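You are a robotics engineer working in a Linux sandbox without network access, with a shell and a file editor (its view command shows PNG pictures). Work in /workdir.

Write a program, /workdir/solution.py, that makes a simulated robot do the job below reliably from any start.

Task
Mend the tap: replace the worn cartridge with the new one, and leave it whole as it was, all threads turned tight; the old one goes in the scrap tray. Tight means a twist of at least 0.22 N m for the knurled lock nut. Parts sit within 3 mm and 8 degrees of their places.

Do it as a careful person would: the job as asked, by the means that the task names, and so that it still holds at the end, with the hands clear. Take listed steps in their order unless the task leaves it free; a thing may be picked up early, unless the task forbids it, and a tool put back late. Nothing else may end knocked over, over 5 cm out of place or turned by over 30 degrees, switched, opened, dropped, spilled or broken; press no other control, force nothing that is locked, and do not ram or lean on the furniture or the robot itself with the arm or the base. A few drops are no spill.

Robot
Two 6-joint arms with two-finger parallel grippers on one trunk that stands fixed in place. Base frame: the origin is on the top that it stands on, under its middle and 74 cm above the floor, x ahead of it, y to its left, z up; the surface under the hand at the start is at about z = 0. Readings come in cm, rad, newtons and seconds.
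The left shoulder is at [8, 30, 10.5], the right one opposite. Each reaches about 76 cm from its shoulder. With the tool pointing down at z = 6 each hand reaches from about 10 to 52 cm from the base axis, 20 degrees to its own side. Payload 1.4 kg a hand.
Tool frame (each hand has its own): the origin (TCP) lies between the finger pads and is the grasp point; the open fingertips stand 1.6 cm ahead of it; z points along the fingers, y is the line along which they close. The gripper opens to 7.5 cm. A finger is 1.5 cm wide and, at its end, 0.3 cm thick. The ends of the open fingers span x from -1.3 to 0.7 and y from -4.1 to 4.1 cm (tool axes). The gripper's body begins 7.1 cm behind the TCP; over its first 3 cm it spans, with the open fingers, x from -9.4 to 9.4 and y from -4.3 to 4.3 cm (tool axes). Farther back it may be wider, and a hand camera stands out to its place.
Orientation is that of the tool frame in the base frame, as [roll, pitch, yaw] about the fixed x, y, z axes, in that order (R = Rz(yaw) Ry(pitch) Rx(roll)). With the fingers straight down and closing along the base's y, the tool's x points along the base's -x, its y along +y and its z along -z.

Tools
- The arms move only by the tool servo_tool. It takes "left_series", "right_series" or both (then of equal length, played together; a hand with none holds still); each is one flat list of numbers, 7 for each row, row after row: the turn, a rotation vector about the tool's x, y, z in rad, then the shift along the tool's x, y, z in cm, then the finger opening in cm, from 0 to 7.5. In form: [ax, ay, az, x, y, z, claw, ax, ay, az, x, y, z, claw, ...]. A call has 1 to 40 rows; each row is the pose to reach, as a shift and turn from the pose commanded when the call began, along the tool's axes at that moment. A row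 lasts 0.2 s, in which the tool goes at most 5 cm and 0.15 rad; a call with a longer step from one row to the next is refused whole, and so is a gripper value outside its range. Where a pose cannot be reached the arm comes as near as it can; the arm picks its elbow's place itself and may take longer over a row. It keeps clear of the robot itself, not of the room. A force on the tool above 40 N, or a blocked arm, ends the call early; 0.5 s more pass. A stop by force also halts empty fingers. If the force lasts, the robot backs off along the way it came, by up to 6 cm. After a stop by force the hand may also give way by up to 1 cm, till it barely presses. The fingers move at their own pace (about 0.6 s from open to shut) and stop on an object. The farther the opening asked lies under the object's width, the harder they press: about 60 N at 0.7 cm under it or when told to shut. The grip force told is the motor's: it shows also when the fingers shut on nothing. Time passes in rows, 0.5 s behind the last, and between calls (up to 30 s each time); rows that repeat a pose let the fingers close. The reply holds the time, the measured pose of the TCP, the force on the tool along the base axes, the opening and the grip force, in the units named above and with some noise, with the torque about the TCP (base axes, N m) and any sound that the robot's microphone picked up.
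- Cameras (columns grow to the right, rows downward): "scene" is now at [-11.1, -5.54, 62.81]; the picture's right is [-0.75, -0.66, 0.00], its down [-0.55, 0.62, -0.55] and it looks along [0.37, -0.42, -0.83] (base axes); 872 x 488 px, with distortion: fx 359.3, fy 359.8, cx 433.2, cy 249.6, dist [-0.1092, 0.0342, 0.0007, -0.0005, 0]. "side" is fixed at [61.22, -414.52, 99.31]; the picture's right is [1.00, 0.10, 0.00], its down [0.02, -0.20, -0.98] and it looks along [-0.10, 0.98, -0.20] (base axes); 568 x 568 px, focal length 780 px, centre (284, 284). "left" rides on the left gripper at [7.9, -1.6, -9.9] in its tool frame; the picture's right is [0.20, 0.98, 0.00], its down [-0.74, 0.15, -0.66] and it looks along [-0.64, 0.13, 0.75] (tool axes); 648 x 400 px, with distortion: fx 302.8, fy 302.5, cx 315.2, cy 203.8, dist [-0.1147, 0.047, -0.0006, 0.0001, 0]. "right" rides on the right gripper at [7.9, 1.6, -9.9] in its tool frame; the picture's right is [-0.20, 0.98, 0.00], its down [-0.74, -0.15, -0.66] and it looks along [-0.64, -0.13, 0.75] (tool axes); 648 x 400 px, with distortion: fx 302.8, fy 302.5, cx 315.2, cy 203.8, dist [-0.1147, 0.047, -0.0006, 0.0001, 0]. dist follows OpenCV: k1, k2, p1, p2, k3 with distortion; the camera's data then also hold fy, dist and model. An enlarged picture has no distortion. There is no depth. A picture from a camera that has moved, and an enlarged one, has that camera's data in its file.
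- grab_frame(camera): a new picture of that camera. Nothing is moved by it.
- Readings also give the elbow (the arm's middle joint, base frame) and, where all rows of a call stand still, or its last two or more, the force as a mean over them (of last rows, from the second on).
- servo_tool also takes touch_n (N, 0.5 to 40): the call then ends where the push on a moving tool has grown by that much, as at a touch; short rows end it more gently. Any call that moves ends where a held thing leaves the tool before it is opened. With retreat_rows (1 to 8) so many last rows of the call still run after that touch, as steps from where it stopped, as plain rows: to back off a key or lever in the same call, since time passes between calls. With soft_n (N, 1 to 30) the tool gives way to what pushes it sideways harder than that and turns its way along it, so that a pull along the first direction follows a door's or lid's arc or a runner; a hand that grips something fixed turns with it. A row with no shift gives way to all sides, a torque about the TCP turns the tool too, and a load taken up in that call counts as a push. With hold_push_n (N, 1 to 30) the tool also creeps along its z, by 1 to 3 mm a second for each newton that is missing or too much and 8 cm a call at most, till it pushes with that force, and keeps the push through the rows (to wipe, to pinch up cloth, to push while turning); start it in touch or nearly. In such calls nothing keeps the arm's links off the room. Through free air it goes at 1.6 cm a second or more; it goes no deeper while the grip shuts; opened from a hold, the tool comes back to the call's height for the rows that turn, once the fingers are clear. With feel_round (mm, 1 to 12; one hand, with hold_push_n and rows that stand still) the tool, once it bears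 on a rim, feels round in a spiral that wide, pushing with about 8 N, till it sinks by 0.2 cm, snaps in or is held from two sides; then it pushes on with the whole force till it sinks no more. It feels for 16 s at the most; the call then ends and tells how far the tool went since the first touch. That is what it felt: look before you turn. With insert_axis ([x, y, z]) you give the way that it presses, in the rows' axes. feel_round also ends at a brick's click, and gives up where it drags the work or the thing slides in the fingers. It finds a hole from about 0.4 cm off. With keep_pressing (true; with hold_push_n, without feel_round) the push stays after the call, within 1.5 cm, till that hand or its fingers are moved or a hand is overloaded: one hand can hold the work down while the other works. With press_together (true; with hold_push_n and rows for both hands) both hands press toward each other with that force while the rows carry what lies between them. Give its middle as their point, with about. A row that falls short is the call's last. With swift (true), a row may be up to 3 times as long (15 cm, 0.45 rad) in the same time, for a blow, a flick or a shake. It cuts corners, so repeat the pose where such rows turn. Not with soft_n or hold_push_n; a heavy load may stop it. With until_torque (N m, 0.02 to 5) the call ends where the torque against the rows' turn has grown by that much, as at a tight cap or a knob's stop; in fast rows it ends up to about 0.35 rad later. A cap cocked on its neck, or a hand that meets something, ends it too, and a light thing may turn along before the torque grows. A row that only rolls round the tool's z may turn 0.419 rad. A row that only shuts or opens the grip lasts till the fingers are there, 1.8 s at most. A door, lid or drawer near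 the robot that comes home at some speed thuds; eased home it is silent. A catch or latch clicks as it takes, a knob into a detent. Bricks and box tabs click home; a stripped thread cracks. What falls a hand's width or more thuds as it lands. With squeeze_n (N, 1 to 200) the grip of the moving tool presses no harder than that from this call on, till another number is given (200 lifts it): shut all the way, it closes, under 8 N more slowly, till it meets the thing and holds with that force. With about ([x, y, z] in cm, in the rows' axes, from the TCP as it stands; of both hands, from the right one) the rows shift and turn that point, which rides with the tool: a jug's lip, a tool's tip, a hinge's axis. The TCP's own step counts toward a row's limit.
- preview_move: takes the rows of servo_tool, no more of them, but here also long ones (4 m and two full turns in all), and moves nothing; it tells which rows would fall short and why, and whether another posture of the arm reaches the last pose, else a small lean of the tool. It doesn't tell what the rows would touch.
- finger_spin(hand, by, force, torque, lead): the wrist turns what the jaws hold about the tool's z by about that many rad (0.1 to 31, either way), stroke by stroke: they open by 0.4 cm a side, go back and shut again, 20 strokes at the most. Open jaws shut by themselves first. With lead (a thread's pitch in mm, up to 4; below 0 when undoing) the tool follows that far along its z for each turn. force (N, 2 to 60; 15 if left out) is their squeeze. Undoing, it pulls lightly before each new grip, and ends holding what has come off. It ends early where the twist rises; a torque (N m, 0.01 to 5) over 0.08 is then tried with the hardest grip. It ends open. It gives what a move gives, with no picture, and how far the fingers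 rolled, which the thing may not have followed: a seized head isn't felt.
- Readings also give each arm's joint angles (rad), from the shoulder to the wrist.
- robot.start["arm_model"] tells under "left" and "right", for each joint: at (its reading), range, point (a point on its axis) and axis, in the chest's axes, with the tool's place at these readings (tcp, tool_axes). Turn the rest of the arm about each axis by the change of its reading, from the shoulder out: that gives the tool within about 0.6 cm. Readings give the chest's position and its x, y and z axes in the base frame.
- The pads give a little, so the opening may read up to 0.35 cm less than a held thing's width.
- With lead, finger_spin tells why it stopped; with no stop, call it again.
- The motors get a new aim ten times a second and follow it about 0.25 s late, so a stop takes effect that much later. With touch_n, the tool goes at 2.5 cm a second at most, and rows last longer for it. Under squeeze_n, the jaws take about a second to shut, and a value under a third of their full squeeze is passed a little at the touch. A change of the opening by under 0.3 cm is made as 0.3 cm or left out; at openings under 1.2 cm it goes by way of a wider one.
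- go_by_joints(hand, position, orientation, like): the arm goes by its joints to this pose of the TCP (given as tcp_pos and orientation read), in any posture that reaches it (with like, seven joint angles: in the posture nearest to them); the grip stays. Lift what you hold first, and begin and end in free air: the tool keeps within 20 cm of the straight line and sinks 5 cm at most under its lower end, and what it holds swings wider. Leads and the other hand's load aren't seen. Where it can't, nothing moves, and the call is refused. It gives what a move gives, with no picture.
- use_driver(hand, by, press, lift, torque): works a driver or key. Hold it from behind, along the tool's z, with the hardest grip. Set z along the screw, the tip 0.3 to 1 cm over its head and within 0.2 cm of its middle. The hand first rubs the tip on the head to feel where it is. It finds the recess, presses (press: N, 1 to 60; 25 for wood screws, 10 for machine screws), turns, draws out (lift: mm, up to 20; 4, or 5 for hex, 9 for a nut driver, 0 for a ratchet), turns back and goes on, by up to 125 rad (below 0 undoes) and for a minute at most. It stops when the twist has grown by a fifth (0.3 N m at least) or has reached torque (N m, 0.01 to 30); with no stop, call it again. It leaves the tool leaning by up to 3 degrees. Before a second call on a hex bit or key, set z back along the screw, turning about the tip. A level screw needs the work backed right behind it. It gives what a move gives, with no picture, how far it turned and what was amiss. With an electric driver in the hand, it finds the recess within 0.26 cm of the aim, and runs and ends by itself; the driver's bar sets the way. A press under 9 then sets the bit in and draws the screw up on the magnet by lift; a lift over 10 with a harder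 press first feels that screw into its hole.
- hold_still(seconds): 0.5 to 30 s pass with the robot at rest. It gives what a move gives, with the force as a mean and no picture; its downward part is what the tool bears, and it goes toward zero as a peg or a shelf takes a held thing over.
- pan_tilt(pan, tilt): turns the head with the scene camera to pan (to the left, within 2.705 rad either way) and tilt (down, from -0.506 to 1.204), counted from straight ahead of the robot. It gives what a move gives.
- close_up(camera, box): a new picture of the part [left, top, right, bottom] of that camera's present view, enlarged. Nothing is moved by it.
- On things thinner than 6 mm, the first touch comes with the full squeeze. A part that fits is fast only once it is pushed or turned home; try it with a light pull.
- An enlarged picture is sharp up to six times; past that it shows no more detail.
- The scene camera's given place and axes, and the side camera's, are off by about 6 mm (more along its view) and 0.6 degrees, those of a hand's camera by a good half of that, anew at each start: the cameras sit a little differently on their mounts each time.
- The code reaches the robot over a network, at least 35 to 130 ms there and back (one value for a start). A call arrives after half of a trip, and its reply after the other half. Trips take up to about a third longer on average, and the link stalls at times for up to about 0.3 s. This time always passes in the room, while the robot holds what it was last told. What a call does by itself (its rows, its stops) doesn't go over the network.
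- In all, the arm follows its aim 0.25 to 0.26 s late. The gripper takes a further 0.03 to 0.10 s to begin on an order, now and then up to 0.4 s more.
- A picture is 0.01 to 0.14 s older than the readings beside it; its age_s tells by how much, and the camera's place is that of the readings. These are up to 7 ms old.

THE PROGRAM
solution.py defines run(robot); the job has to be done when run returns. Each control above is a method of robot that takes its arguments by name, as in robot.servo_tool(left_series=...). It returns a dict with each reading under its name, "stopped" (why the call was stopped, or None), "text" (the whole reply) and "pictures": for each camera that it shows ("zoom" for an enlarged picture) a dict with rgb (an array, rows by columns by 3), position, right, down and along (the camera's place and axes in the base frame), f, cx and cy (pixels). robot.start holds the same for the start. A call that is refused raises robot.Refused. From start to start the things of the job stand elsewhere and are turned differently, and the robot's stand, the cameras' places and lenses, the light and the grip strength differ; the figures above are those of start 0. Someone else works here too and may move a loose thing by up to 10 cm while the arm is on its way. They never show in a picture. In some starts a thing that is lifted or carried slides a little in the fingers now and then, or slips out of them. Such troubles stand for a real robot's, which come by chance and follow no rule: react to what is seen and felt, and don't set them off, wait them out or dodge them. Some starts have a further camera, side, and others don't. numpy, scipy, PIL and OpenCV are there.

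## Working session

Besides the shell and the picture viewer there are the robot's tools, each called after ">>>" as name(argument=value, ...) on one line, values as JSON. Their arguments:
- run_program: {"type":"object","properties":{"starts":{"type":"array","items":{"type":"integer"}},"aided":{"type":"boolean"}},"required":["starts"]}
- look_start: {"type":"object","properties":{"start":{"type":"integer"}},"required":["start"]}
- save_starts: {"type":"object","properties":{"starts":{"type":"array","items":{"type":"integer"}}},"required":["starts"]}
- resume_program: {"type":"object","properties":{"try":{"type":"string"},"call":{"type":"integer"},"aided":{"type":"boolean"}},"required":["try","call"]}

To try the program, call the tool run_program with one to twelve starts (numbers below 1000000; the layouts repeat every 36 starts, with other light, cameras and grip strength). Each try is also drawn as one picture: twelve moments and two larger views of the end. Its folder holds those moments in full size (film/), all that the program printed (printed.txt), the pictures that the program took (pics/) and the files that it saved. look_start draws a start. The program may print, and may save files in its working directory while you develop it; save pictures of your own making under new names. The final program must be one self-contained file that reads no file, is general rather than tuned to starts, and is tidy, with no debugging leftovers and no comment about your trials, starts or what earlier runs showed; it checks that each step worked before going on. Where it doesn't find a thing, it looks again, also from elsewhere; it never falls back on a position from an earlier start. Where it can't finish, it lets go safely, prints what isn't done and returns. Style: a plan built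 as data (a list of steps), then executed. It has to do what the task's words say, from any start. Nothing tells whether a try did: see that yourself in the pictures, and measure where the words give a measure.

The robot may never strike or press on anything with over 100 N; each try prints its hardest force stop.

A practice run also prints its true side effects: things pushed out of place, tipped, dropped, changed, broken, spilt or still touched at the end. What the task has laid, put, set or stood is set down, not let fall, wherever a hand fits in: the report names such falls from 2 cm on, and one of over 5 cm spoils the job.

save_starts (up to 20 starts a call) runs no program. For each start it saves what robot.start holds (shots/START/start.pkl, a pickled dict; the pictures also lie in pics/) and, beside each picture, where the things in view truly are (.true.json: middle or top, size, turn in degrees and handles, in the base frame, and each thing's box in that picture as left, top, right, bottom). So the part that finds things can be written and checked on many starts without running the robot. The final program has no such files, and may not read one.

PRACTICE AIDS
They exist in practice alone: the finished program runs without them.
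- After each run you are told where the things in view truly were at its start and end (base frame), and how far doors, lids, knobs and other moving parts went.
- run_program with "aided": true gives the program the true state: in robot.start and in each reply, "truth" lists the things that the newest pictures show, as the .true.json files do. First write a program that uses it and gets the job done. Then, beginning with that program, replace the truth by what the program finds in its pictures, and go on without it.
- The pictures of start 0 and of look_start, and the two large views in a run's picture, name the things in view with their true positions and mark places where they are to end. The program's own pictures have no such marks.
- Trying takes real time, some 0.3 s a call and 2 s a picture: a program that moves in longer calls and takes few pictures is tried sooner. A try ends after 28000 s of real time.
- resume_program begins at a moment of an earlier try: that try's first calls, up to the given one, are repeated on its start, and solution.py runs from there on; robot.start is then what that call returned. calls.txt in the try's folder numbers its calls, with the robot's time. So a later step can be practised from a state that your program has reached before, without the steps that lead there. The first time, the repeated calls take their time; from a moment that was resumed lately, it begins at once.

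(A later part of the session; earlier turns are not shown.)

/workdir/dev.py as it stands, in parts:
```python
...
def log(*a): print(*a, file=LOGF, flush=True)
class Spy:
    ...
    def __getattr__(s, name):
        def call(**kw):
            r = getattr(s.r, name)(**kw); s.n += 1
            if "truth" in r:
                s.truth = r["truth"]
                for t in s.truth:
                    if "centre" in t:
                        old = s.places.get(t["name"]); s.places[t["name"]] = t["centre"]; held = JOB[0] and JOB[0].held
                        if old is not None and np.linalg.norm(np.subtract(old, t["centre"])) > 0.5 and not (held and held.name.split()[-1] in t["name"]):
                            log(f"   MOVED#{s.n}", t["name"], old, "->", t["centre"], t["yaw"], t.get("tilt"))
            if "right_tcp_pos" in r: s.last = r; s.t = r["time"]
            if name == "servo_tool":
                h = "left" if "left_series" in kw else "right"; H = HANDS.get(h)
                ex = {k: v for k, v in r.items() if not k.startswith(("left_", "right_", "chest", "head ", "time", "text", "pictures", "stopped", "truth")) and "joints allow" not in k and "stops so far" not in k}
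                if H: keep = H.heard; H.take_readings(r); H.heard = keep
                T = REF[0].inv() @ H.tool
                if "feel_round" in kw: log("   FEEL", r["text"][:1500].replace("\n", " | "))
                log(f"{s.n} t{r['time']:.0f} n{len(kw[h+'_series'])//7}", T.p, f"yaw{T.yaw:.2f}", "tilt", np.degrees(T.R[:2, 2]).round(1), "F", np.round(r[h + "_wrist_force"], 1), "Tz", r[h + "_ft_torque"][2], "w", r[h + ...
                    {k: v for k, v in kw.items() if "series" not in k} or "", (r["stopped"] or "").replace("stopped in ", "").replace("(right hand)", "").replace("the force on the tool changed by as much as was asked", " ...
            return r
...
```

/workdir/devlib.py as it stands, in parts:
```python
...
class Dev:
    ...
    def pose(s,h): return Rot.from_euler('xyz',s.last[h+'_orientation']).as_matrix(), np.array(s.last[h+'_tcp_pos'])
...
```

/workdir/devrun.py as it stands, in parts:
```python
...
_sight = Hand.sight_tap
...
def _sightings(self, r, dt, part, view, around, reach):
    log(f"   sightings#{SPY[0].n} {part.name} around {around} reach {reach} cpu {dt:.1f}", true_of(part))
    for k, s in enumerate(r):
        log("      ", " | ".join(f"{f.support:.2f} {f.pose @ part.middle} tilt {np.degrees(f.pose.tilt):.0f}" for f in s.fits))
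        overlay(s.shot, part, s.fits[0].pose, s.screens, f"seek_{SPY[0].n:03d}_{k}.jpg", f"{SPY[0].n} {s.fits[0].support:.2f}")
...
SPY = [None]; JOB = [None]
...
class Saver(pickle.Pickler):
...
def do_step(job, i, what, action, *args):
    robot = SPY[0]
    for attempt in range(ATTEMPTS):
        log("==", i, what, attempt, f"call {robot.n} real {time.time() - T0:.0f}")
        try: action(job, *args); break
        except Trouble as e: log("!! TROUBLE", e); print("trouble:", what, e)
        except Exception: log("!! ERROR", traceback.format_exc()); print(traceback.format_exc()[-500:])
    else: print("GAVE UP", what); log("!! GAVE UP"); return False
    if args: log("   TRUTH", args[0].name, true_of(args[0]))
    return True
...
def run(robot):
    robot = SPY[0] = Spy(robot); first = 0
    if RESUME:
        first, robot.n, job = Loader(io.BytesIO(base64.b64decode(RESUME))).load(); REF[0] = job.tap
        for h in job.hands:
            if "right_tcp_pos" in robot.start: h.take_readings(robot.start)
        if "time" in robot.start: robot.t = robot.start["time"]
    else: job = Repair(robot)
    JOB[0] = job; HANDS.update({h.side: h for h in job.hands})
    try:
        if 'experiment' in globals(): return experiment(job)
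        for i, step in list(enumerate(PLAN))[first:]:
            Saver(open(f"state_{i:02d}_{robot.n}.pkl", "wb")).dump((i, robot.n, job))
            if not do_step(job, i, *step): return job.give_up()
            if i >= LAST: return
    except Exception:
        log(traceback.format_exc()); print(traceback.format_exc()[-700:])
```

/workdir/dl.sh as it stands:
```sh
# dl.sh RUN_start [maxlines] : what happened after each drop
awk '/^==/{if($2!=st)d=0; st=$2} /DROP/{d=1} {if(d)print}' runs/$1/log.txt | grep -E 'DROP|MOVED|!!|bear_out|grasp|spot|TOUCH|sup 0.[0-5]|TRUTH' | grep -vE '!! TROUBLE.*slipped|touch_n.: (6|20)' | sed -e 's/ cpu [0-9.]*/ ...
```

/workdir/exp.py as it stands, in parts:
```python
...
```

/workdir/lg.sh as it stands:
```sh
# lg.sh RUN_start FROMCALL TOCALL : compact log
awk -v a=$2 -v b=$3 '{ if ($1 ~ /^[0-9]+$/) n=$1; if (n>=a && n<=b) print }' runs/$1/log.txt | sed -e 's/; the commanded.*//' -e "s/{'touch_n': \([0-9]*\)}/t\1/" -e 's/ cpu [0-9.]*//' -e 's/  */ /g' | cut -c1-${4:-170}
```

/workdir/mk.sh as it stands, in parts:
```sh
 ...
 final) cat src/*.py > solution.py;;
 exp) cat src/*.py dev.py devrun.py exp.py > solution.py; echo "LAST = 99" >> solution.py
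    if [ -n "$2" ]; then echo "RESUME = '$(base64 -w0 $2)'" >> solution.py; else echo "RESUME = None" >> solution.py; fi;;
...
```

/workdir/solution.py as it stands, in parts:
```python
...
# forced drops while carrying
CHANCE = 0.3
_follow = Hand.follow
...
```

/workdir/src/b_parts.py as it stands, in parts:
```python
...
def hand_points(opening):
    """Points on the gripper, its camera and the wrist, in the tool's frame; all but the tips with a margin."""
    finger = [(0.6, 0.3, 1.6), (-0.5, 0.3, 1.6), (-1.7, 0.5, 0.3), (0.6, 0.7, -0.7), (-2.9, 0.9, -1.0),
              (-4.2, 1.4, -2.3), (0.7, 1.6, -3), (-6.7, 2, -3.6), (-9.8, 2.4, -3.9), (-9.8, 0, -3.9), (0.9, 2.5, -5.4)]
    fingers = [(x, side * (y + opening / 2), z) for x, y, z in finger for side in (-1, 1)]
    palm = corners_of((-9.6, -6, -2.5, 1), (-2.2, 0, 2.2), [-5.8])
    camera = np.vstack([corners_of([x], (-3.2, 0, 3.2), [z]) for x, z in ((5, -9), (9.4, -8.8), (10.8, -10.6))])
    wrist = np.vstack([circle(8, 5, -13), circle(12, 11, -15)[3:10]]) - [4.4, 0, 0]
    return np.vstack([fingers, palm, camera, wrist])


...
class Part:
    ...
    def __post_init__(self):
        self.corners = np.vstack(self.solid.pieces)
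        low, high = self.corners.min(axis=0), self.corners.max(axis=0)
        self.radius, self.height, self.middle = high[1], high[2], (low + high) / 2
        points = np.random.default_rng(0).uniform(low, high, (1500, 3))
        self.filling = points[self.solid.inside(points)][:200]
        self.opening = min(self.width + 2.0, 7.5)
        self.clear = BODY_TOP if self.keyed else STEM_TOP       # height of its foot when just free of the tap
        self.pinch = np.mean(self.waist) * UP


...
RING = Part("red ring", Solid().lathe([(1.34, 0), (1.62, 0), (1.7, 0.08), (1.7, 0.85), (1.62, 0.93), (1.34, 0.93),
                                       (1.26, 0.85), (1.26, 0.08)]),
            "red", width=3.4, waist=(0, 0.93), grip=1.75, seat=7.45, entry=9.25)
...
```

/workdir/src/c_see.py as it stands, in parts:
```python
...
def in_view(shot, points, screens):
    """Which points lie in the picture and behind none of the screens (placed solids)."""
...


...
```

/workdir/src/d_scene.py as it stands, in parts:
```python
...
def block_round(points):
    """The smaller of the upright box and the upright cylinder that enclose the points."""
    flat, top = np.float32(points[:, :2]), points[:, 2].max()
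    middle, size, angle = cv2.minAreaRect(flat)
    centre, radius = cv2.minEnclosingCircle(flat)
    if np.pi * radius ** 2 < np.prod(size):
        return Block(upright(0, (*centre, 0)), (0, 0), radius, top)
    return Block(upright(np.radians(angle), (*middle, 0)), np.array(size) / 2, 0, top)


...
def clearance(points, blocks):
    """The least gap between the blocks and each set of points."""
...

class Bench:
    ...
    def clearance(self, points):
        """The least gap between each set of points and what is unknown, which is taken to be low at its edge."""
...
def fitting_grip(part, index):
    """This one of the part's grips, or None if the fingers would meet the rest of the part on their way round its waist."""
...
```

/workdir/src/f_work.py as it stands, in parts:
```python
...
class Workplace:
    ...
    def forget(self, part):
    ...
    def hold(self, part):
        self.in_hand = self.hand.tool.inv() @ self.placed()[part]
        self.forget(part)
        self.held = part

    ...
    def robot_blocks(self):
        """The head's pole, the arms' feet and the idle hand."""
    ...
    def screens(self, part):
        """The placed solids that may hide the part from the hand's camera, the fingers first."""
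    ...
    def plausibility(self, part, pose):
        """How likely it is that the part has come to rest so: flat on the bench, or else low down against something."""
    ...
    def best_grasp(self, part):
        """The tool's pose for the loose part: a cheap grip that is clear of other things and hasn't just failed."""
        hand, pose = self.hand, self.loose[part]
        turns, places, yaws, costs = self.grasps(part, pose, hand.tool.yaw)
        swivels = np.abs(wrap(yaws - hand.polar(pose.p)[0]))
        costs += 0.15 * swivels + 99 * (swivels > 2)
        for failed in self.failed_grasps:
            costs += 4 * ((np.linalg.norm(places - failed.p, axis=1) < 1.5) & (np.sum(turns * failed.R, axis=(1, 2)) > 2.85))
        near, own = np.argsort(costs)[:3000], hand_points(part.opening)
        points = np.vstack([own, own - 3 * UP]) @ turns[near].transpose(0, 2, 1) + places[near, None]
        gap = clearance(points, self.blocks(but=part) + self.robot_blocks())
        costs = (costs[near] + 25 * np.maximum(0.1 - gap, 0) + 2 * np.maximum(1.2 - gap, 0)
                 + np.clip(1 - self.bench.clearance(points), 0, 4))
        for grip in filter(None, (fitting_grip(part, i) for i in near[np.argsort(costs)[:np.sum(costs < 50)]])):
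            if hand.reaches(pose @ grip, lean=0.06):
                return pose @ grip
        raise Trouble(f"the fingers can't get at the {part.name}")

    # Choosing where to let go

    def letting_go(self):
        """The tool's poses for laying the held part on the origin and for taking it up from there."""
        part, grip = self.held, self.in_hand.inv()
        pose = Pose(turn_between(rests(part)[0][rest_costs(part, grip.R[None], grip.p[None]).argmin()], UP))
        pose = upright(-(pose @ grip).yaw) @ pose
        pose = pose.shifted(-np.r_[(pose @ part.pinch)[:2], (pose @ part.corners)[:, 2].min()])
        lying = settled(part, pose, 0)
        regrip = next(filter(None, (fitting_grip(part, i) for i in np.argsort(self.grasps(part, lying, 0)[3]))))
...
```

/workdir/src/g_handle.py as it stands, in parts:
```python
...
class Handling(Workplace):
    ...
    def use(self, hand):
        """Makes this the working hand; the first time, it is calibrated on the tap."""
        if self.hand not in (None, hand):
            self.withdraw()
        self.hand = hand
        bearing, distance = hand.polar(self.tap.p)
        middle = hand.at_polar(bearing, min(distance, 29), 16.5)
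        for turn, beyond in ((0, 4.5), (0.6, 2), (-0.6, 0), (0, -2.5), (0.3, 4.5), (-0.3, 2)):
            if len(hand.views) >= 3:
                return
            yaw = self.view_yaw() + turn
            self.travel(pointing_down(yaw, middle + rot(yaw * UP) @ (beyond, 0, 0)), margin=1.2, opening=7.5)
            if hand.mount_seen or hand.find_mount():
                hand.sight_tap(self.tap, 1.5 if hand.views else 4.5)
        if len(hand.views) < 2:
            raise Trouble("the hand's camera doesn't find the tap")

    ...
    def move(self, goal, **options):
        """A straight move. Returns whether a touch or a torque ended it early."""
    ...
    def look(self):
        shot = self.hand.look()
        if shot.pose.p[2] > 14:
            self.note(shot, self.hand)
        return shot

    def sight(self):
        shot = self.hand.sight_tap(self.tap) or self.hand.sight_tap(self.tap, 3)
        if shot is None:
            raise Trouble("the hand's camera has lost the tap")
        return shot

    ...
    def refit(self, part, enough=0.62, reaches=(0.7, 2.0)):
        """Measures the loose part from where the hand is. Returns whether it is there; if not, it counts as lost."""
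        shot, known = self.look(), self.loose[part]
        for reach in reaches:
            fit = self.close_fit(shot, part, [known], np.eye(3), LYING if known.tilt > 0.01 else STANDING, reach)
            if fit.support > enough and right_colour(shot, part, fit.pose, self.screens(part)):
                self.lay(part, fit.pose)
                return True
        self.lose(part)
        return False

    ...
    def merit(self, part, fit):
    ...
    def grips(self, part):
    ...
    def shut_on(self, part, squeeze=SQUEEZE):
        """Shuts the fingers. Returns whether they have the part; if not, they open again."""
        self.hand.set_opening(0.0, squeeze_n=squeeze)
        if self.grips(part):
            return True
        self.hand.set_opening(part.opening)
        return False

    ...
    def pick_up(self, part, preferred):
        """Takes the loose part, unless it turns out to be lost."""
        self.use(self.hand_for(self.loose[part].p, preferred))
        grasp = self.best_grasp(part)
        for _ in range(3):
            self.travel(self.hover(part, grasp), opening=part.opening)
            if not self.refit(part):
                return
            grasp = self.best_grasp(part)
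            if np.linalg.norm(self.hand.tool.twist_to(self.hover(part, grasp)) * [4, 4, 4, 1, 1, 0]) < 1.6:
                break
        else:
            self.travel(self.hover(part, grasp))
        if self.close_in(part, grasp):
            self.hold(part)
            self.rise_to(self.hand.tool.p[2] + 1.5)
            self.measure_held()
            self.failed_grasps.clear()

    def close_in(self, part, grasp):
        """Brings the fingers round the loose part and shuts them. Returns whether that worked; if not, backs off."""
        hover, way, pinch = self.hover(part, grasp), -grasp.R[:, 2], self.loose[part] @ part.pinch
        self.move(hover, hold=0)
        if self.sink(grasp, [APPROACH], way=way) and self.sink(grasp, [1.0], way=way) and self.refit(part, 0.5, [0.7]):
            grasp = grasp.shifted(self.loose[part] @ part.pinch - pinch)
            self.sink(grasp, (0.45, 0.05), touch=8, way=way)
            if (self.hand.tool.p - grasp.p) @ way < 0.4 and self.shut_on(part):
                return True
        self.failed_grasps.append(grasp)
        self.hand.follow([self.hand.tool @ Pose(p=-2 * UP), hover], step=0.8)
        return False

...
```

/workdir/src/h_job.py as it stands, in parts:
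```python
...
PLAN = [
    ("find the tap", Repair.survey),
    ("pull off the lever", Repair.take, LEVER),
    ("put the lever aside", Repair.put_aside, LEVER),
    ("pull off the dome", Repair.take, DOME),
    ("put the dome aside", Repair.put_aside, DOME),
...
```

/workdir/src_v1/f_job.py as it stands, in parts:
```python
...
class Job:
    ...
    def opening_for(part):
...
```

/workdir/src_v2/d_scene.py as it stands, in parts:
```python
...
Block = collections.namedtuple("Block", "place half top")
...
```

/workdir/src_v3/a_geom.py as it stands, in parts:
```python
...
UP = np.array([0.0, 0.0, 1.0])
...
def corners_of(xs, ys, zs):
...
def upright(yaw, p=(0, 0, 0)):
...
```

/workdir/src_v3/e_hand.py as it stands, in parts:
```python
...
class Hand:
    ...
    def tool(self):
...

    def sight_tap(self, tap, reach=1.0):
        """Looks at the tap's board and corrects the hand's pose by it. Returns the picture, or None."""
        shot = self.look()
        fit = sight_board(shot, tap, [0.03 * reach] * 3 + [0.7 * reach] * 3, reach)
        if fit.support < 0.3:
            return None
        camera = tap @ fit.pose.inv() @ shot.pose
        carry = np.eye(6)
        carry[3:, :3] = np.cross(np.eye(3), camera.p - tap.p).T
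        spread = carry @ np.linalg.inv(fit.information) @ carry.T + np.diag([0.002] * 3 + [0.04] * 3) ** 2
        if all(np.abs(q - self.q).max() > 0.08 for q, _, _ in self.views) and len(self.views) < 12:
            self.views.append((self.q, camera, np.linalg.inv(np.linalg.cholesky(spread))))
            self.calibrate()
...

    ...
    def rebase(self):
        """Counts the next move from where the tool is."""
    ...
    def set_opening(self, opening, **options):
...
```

View /workdir/view/a.jpg

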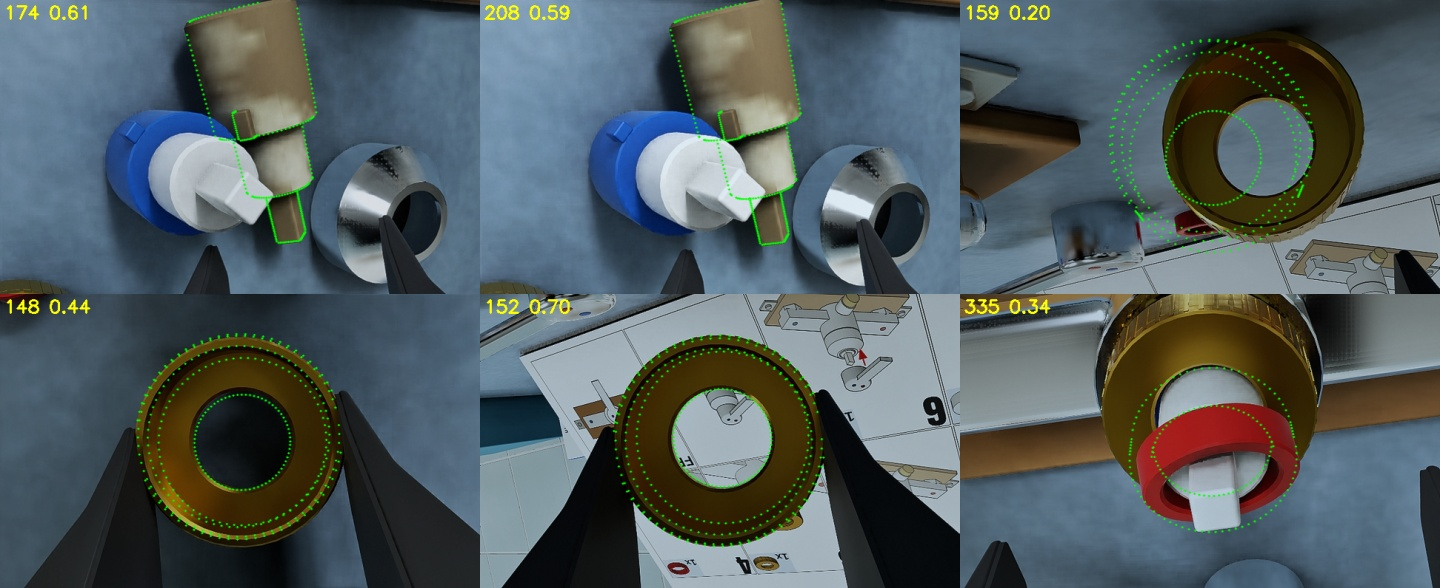

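```bash
cd /workdir && python3 - <<'E'
def rep(a,b):
    global s
    assert s.count(a)==1,a
    s=s.replace(a,b)
p='src/b_parts.py'; s=open(p).read()
rep('''    palm = corners_of((-9.6, -6, -2.5, 1), (-2.2, 0, 2.2), [-5.8])
    camera = np.vstack([corners_of([x], (-3.2, 0, 3.2), [z]) for x, z in ((5, -9), (9.4, -8.8), (10.8, -10.6))])
''','''    palm = corners_of(np.linspace(-9.6, 1, 6), (-2.2, 0, 2.2), [-5.8])
    camera = np.vstack([corners_of([x], np.linspace(-3.2, 3.2, 4), [z])
                        for x, z in ((3, -8), (5, -9), (7.2, -8.9), (9.4, -8.8), (10.8, -10.6))])
''')
rep('''        self.opening = min(self.width + 2.0, 7.5)
''','''        self.opening, self.least_opening = min(self.width + 2.0, 7.5), self.width + 1.0
''')
open(p,'w').write(s)

p='src/d_scene.py'; s=open(p).read()
rep('''    """The smaller of the upright box and the upright cylinder that enclose the points."""''','''    """The smaller of the upright box and the upright cylinder that enclose the points; a thin post gets a margin."""''')
rep('''    if np.pi * radius ** 2 < np.prod(size):
''','''    if np.ptp(points[:, 2]) > 3 * radius:
        return Block(upright(0, (*centre, 0)), (0, 0), radius + 0.8, top)
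    if np.pi * radius ** 2 < np.prod(size):
''')
open(p,'w').write(s)

p='src/e_hand.py'; s=open(p).read()
rep('''    def sight_tap(self, tap, reach=1.0):
        """Looks at the tap's board and corrects the hand's pose by it. Returns the picture, or None."""
        shot = self.look()
''','''    def sight_tap(self, shot, tap, reach=1.0):
        """Corrects the hand's pose by the tap's board in a fresh picture. Returns that picture, or None."""
''')
open(p,'w').write(s)

p='src/f_work.py'; s=open(p).read()
old=s[s.index("        near, own = np.argsort(costs)[:3000]"):s.index("        for grip in filter(None, (fitting_grip(part, i) for i in near")]
rep(old,'''        near, own = np.argsort(costs)[:3000], hand_points(part.least_opening)
        sight_line = np.linspace(0.2, 0.8, 7)[:, None] * (hand.mount.p - 2 * UP)
        points, sight_line = (local @ turns[near].transpose(0, 2, 1) + places[near, None]
                              for local in (np.vstack([own, own - 3 * UP]), sight_line))
        blocks = self.blocks(but=part) + self.robot_blocks()
        gap = clearance(points, blocks)
        costs = (costs[near] + 25 * np.maximum(0.25 - gap, 0) + 2 * np.maximum(1.5 - gap, 0)
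                 + 2 * (clearance(sight_line, blocks) < 0) + np.clip(1.5 - self.bench.clearance(points), 0, 4))
''')
rep('''    # Choosing where to let go
''','''    def opening_for(self, part, grasp):
        """How wide the fingers may be at this grasp."""
        roomy = clearance(grasp @ hand_points(part.opening), self.blocks(but=part)) > 0.7
        return part.opening if roomy else part.least_opening

    # Choosing where to let go
''')
open(p,'w').write(s)

p='src/g_handle.py'; s=open(p).read()
rep("hand.sight_tap(self.tap, 1.5 if hand.views else 4.5)","hand.sight_tap(hand.look(), self.tap, 1.5 if hand.views else 4.5)")
rep('''        shot = self.hand.look()
        if shot.pose.p[2] > 14:
''','''        shot = self.hand.look()
        if np.linalg.norm((self.hand.tool.p - self.tap.p)[:2]) < 12:
            shot = self.hand.sight_tap(shot, self.tap) or shot
        if shot.pose.p[2] > 14:
''')
rep('''        shot = self.hand.sight_tap(self.tap) or self.hand.sight_tap(self.tap, 3)
''','''        hand = self.hand
        shot = hand.sight_tap(hand.look(), self.tap) or hand.sight_tap(hand.look(), self.tap, 3)
''')
rep('''        shot, known = self.look(), self.loose[part]
        for reach''','''        shot, known = self.look(), self.loose[part]
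        if in_view(shot, known @ part.filling, self.screens(part)).mean() < 0.35:
            return True
        for reach''')
rep('''"""Measures the loose part from where the hand is. Returns whether it is there; if not, it counts as lost."""''','''"""Measures the loose part, unless it is hidden. Returns whether it may be there; if not, it counts as lost."""''')
rep('''        self.hand.set_opening(0.0, squeeze_n=squeeze)
        if self.grips(part):
            return True
        self.hand.set_opening(part.opening)
''','''        opening = self.hand.opening
        self.hand.set_opening(0.0, squeeze_n=squeeze)
        if self.grips(part):
            return True
        self.hand.set_opening(opening)
''')
rep('''            if not self.refit(part):
                return
            grasp = self.best_grasp(part)
''','''            if not self.refit(part):
                return self.failed_grasps.append(grasp)
            grasp = self.best_grasp(part)
''')
rep("        self.move(hover, hold=0)\n","        self.move(hover, opening=self.opening_for(part, grasp), hold=0)\n")
open(p,'w').write(s)

p='dev.py'; s=open(p).read()
s=s.replace('''                if "feel_round" in kw: log("   FEEL", r["text"][:1500].replace("\\n", " | "))
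''','')
rep('''def sight_tap(self, tap, reach=1.0):
    REF[0] = tap; before = self.tool; s = _sight(self, tap, reach)''','''def sight_tap(self, shot, tap, reach=1.0):
    REF[0] = tap; before = self.tool; s = _sight(self, shot, tap, reach)''')
open(p,'w').write(s)
p='devrun.py'; s=open(p).read()
rep('''f"{f.support:.2f} {f.pose @ part.middle} tilt''','''f"{f.support:.2f}*{self.plausibility(part, f.pose):.2f} {f.pose @ part.middle} tilt''') if 'f.support' in s else None
open(p,'w').write(s)
E
grep -n "f.support\|def sight_tap\|^def run\|^class Saver" dev.py devrun.py | cut -c1-120; wc -l dev.py devrun.py
```

```text
devrun.py:20:def sight_tap(self, tap, reach=1.0):
devrun.py:36:        log("      ", " | ".join(f"{f.support:.2f} {f.pose @ part.middle} tilt {np.degrees(f.pose.tilt):.0f
devrun.py:61:class Saver(pickle.Pickler):
devrun.py:76:def run(robot):
  33 dev.py
  92 devrun.py
 125 totalTraceback (most recent call last):
  File "<stdin>", line 98, in <module>
  File "<stdin>", line 3, in rep
AssertionError: def sight_tap(self, tap, reach=1.0):
    REF[0] = tap; before = self.tool; s = _sight(self, tap, reach)
```

```bash
cd /workdir && python3 - <<'E'
def rep(a,b):
    global s
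    assert s.count(a)==1,a
    s=s.replace(a,b)
p='dev.py'; s=open(p).read()
s=s.replace('''                if "feel_round" in kw: log("   FEEL", r["text"][:1500].replace("\\n", " | "))
''','')
open(p,'w').write(s)
p='devrun.py'; s=open(p).read()
rep('''def sight_tap(self, tap, reach=1.0):
    REF[0] = tap; before = self.tool; s = _sight(self, tap, reach)''','''def sight_tap(self, shot, tap, reach=1.0):
    REF[0] = tap; before = self.tool; s = _sight(self, shot, tap, reach)''')
rep('''f"{f.support:.2f} {f.pose @ part.middle} tilt''','''f"{f.support:.2f}*{self.plausibility(part, f.pose):.2f} {(f.pose @ part.middle).round(1)} tilt''')
s+='''
_agreed = agreed
def agreed(part, a, b):
    fits = list(_agreed(part, a, b)); J = JOB[0]
    log("      agreed", " | ".join(f"{f.support:.2f}*{J.plausibility(part, f.pose):.2f} {(f.pose @ part.middle).round(1)} t{np.degrees(f.pose.tilt):.0f}" for f in sorted(fits, key=lambda f: -J.merit(part, f))[:4]))
    return fits
_likely = likely_poses
def likely_poses(shot, part, places, screens):
    J = JOB[0]; n = SPY[0].n
    Saver(open(f"look_{n:03d}.pkl", "wb")).dump((n, {k: v for k, v in vars(shot).items() if k != "image"}, part, places, J, SPY[0].truth))
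    return _likely(shot, part, places, screens)
'''
open(p,'w').write(s)
E
sh mk.sh exp; ls runs/025_start1/state_0[56]* runs/025_start3/state_15*; grep -n "DROP" -B2 runs/025_start1/log.txt | cut -c1-80 | tail -4;  grep -n "!! TROUBLE" -B1 runs/025_start1/log.txt | cut -c1-80 | head -5
```

```text
2238 solution.py
runs/025_start1/state_05_70.pkl
runs/025_start1/state_06_79.pkl
runs/025_start3/state_15_339.pkl
--
88-   spot red ring at [14.5  4.   0. ] r 35 swivel 0.00 lean [0. 0.] part tilt 
89-81 t116 n7 [-4.21  4.17 12.89] yaw0.63 tilt [-0.4 -0.3] F [ 0.2 -0.7  1.5] Tz
90:   DROP red ring from [-4.26  4.08 11.14] yaw 31.4 tilt 0.3 [19.4  -5.82 11.1
50-47 t66 n2 [ 0.17  0.59 15.04] yaw0.09 tilt [-0.   0.1] F [-1.9 -2.4 -2.7] Tz 
51:!! TROUBLE the dome slipped out of the fingers
--
94-85 t122 n2 [-4.18  4.17 12.76] yaw0.64 tilt [-0.3 -0.3] F [1.9 2.1 1.5] Tz 0.
95:!! TROUBLE the red ring slipped out of the fingers
```

```bash
cd /workdir && python3 - <<'E'
p='devrun.py'; s=open(p).read()
s=s.replace('''        try: action(job, *args); break
''','''        Saver(open(f"state_{i:02d}_{robot.n}.pkl", "wb")).dump((i, robot.n, job))
        try: action(job, *args); break
''').replace('''            Saver(open(f"state_{i:02d}_{robot.n}.pkl", "wb")).dump((i, robot.n, job))
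            if not do_step''','''            if not do_step''')
open(p,'w').write(s)
E
sed -i '/Saver(open/d' exp.py; cp exp.py exp_drop.py
cat > exp.py <<'E'
def experiment(job):
    job.forget(RING); job.lost[RING] = np.array([19.4, -5.8, 0]); job.hand.rebase(); job.hand.set_opening(0.6); SPY[0].n = 86
    do_step(job, 6, *PLAN[6])
E
sh mk.sh exp runs/025_start1/state_06_79.pkl
```

```text
2220 solution.py
```

>>> resume_program(try="025_start1", call=84, aided=true)

```text
start 1: the program ran to its end; ended at 183 s after 46 calls; force stops 0; side effects: none; picture: runs/026_start1/film.png
truly, at the start (base frame, cm): new cartridge middle [34.4, -18.8, 3.8], turned -64.0 degrees; chrome dome cover middle [23.5, -10.0, 7.5], turned -90.0 degrees; tap lever middle [19.9, -10.0, 11.3], turned -90.0 degrees; scrap tray top [36.9, -31.8, 0.4], turned -25.0 degrees; scrap tray middle [36.9, -31.8, 1.4], turned -25.0 degrees; shower head carton middle [50.0, 42.0, 4.0], turned -99.0 degrees; cartridge carton middle [58.0, -41.0, 4.8], turned -99.0 degrees; leaflet middle [58.8, -3.0, 13.3], turned -88.0 degrees; shower hose carton middle [52.0, -62.0, 3.0], turned -99.0 degrees
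truly, at the end (base frame, cm): new cartridge middle [34.4, -18.8, 3.8], turned -64.0 degrees; red heat limit ring middle [15.7, 5.3, 0.5], turned -145.0 degrees; knurled lock nut middle [23.5, -10.0, 6.7], turned -90.0 degrees; chrome dome cover middle [35.4, -9.8, 1.7], turned -47.0 degrees; tap lever middle [10.0, -5.9, 1.9], turned -53.0 degrees; worn cartridge middle [23.5, -10.0, 7.4], turned -90.0 degrees; scrap tray top [36.9, -31.8, 0.4], turned -25.0 degrees; shower head carton middle [50.0, 42.0, 4.0], turned -99.0 degrees; leaflet middle [58.8, -3.0, 13.3], turned -88.0 degrees; scrap tray middle [36.9, -31.8, 1.4], turned -25.0 degrees
```

```bash
cd /workdir && sh lg.sh 026_start1 86 125 150 | sed -e 's/| tool.*//' -e 's/tilt \[[^]]*\] //' | cut -c1-130
```

```text
87 t124 n10 [-3.69 1.26 16.22] yaw1.68 F [2.6 3.9 2.5] Tz -0.07 w 7.45 0.0 
 see#88 True [-0.43 0.26 0.12] [-0.14 0.01 -0.27]
 sightings#89 red ring around [19.4 -5.8 0. ] reach 14 TRUE [19.2, -5.9, 1.3] yaw -59.0 tilt 0
 0.87*1.00 [19.4 -5.7 1. ] tilt 177 | 0.86*1.00 [19.4 -5.8 1.1] tilt 178 | 0.84*1.00 [19.4 -5.8 1.2] tilt 0 | 0.81*1.00 [19.4 -5.8
90 t128 n11 [-6.7 2.82 16.26] yaw0.51 F [0.8 4.1 1.7] Tz 0.03 w 7.45 0.0 
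 see#91 True [-0.07 -0.27 0.19] [-0.16 0.05 0.08]
 sightings#92 red ring around [19.39 -5.73 1.04] reach 3.5 TRUE [19.2, -5.9, 1.3] yaw -59.0 tilt 0
 0.84*1.00 [19.4 -5.8 1. ] tilt 177 | 0.84*1.00 [19.4 -5.8 1. ] tilt 177 | 0.83*1.00 [19.4 -5.8 1. ] tilt 3 | 0.82*1.00 [19.4 -5.8
 agreed 0.87*1.00 [19.4 -5.7 1. ] t177 | 0.87*1.00 [19.4 -5.8 1. ] t177 | 0.86*1.00 [19.4 -5.8 1. ] t177 | 0.86*1.00 [19.4 -5.8 1.
 bear_out True [19.4 -5.72 1.04] [-4.25 4.19 0.57] yaw 179.1 tilt 0.0 TRUE [19.2, -5.9, 1.3] yaw -59.0 tilt 0
 grasp red ring at [19.4 -5.72 2.32] swivel 1.30 lean [-0. -0.] grip angle 0
93 t134 n17 [-4.17 4.02 7.69] yaw2.38 F [-1.2 -0.4 1.8] Tz -0.04 w 5.46 0.1 
 see#94 True [-0.36 0.31 -0.16] [ 0.3 -0.21 -0.09]
 fit#95 red ring sup 0.87 tap [-4.34 4.11 0.67] yaw -178.4 tilt 0.4 
 grasp red ring at [19.31 -5.79 2.42] swivel 1.13 lean [-0. -0.] grip angle 0
96 t136 n2 [-4.14 3.98 7.58] yaw2.25 F [-0.8 -5.1 -1.2] Tz 0.04 w 4.37 0.1 
97 t138 n6 [-4.39 4.1 6.05] yaw2.23 F [ 0.6 -0.5 2.3] Tz 0.06 w 4.37 0.0 t11 
98 t140 n8 [-4.26 4.14 3.46] yaw2.22 F [-1.5 0.3 2.7] Tz 0.02 w 4.37 0.0 t11 
 see#99 False [0. 0. 0.] [0. 0. 0.]
 fit#100 red ring sup 0.79 tap [-4.27 4. 0.81] yaw -178.2 tilt 0.2 
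101 t142 n8 [-4.28 4.21 7.19] yaw2.22 F [ 0.6 1.2 -2.4] Tz 0.03 w 4.37 0.1 
102 t144 n8 [-3.85 1.26 16.01] yaw1.70 F [-0.5 1.2 -2.6] Tz 0.07 w 7.48 0.0 
 see#103 True [ 0.28 -0.2 0.24] [-0.35 0.1 -0.04]
 sightings#104 red ring around [19.31 -5.79 0. ] reach 14 TRUE [19.2, -5.9, 1.3] yaw -59.0 tilt 0
 0.84*1.00 [19.4 -5.8 1.1] tilt 180 | 0.84*1.00 [19.4 -5.8 1.2] tilt 179 | 0.83*1.00 [19.4 -5.8 1.1] tilt 0 | 0.82*1.00 [19.4 -5.8
105 t148 n11 [-6.77 2.94 16.1 ] yaw0.50 F [2.5 4.4 2.6] Tz -0.02 w 7.48 0.1 
 see#106 True [-0.16 -0.09 -0.1 ] [ 0.05 -0.01 0.09]
 sightings#107 red ring around [19.39 -5.77 1.11] reach 3.5 TRUE [19.2, -5.9, 1.3] yaw -59.0 tilt 0
 0.87*1.00 [19.5 -5.8 1.1] tilt 177 | 0.87*1.00 [19.5 -5.8 1.1] tilt 3 | 0.86*1.00 [19.5 -5.8 1.1] tilt 177 | 0.86*1.00 [19.5 -5.8
 agreed 0.88*1.00 [19.5 -5.8 1.1] t177 | 0.88*1.00 [19.5 -5.8 1.1] t3 | 0.87*1.00 [19.5 -5.8 1.1] t177 | 0.87*1.00 [19.5 -5.8 1.1]
 bear_out True [19.47 -5.75 1.07] [-4.18 4.16 0.61] yaw 174.4 tilt 0.0 TRUE [19.2, -5.9, 1.3] yaw -59.0 tilt 0
 grasp red ring at [19.47 -5.75 2.36] swivel 1.63 lean [ 0. -0.] grip angle 0
108 t154 n20 [-4.05 3.95 7.52] yaw2.71 F [-0.9 1.4 1.5] Tz -0.02 w 5.38 0.1 
 see#109 True [-0.08 0.37 0.06] [ 0.15 -0.05 -0.06]
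 fit#110 red ring sup 0.87 tap [-4.29 4.05 0.82] yaw 174.3 tilt 0.1 
 grasp red ring at [19.45 -5.89 2.58] swivel 1.74 lean [-0. -4.] grip angle 4
111 t156 n1 [-3.62 4.02 7.38] yaw2.81 F [1.6 4. 0.9] Tz -0.03 w 4.45 0.1 
112 t158 n5 [-3.95 3.66 6.16] yaw2.83 F [-0.5 -1.3 1.5] Tz -0.01 w 4.45 0.1 t11 
113 t160 n8 [-4.07 4.04 3.7 ] yaw2.83 F [ 0.7 -0.4 2.5] Tz -0.01 w 4.45 0.1 t11 
 see#114 False [0. 0. 0.] [0. 0. 0.]
115 t161 n3 [-4.22 4.08 3.04] yaw2.84 F [ 0.4 -0.9 2. ] Tz 0.02 w 4.45 0.1 t8 
116 t162 n2 [-4.2 4.05 2.69] yaw2.83 F [-0.1 0.2 3.2] Tz 0.0 w 4.45 0.1 t8 
117 t164 n2 [-4.31 4.01 2.56] yaw2.84 F [-0.2 -0.7 1.8] Tz 0.05 w 3.22 42.0 {'squeeze_n': 45} 
118 t165 n4 [-4.27 4.08 3.7 ] yaw2.84 F [ 1.5 0.2 -3.6] Tz 0.0 w 3.22 41.8 
 see#119 True [-0.14 -0.17 -0.17] [ 0.21 -0.01 -0.06]
 fit#120 red ring sup 0.73 tap [-4.32 4.15 1.89] yaw 176.8 tilt 0.5 
 spot red ring at [16. 5.5 0. ] r 36 swivel 0.00 lean [-0. -3.] part tilt 0 room 3.6
122 t170 n16 [-7.87 15.38 10.37] yaw1.34 F [-1.1 -7.2 -2.7] Tz 0.02 w 3.22 41.5 
 fit#124 red ring sup 0.97 tap [-7.82 15.65 8.6 ] yaw 91.6 tilt 1.0 
125 t174 n15 [-7.94 15.16 3.49] yaw1.33 F [-0.3 -0.3 2.9] Tz 0.04 w 3.22 41.9 t11 
```

```bash
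cd /workdir && cp exp_drop.py exp.py && sed -i 's/^CHANCE = 0.3/CHANCE = 0.4/' exp.py && sh mk.sh exp
```

```text
2237 solution.py
```

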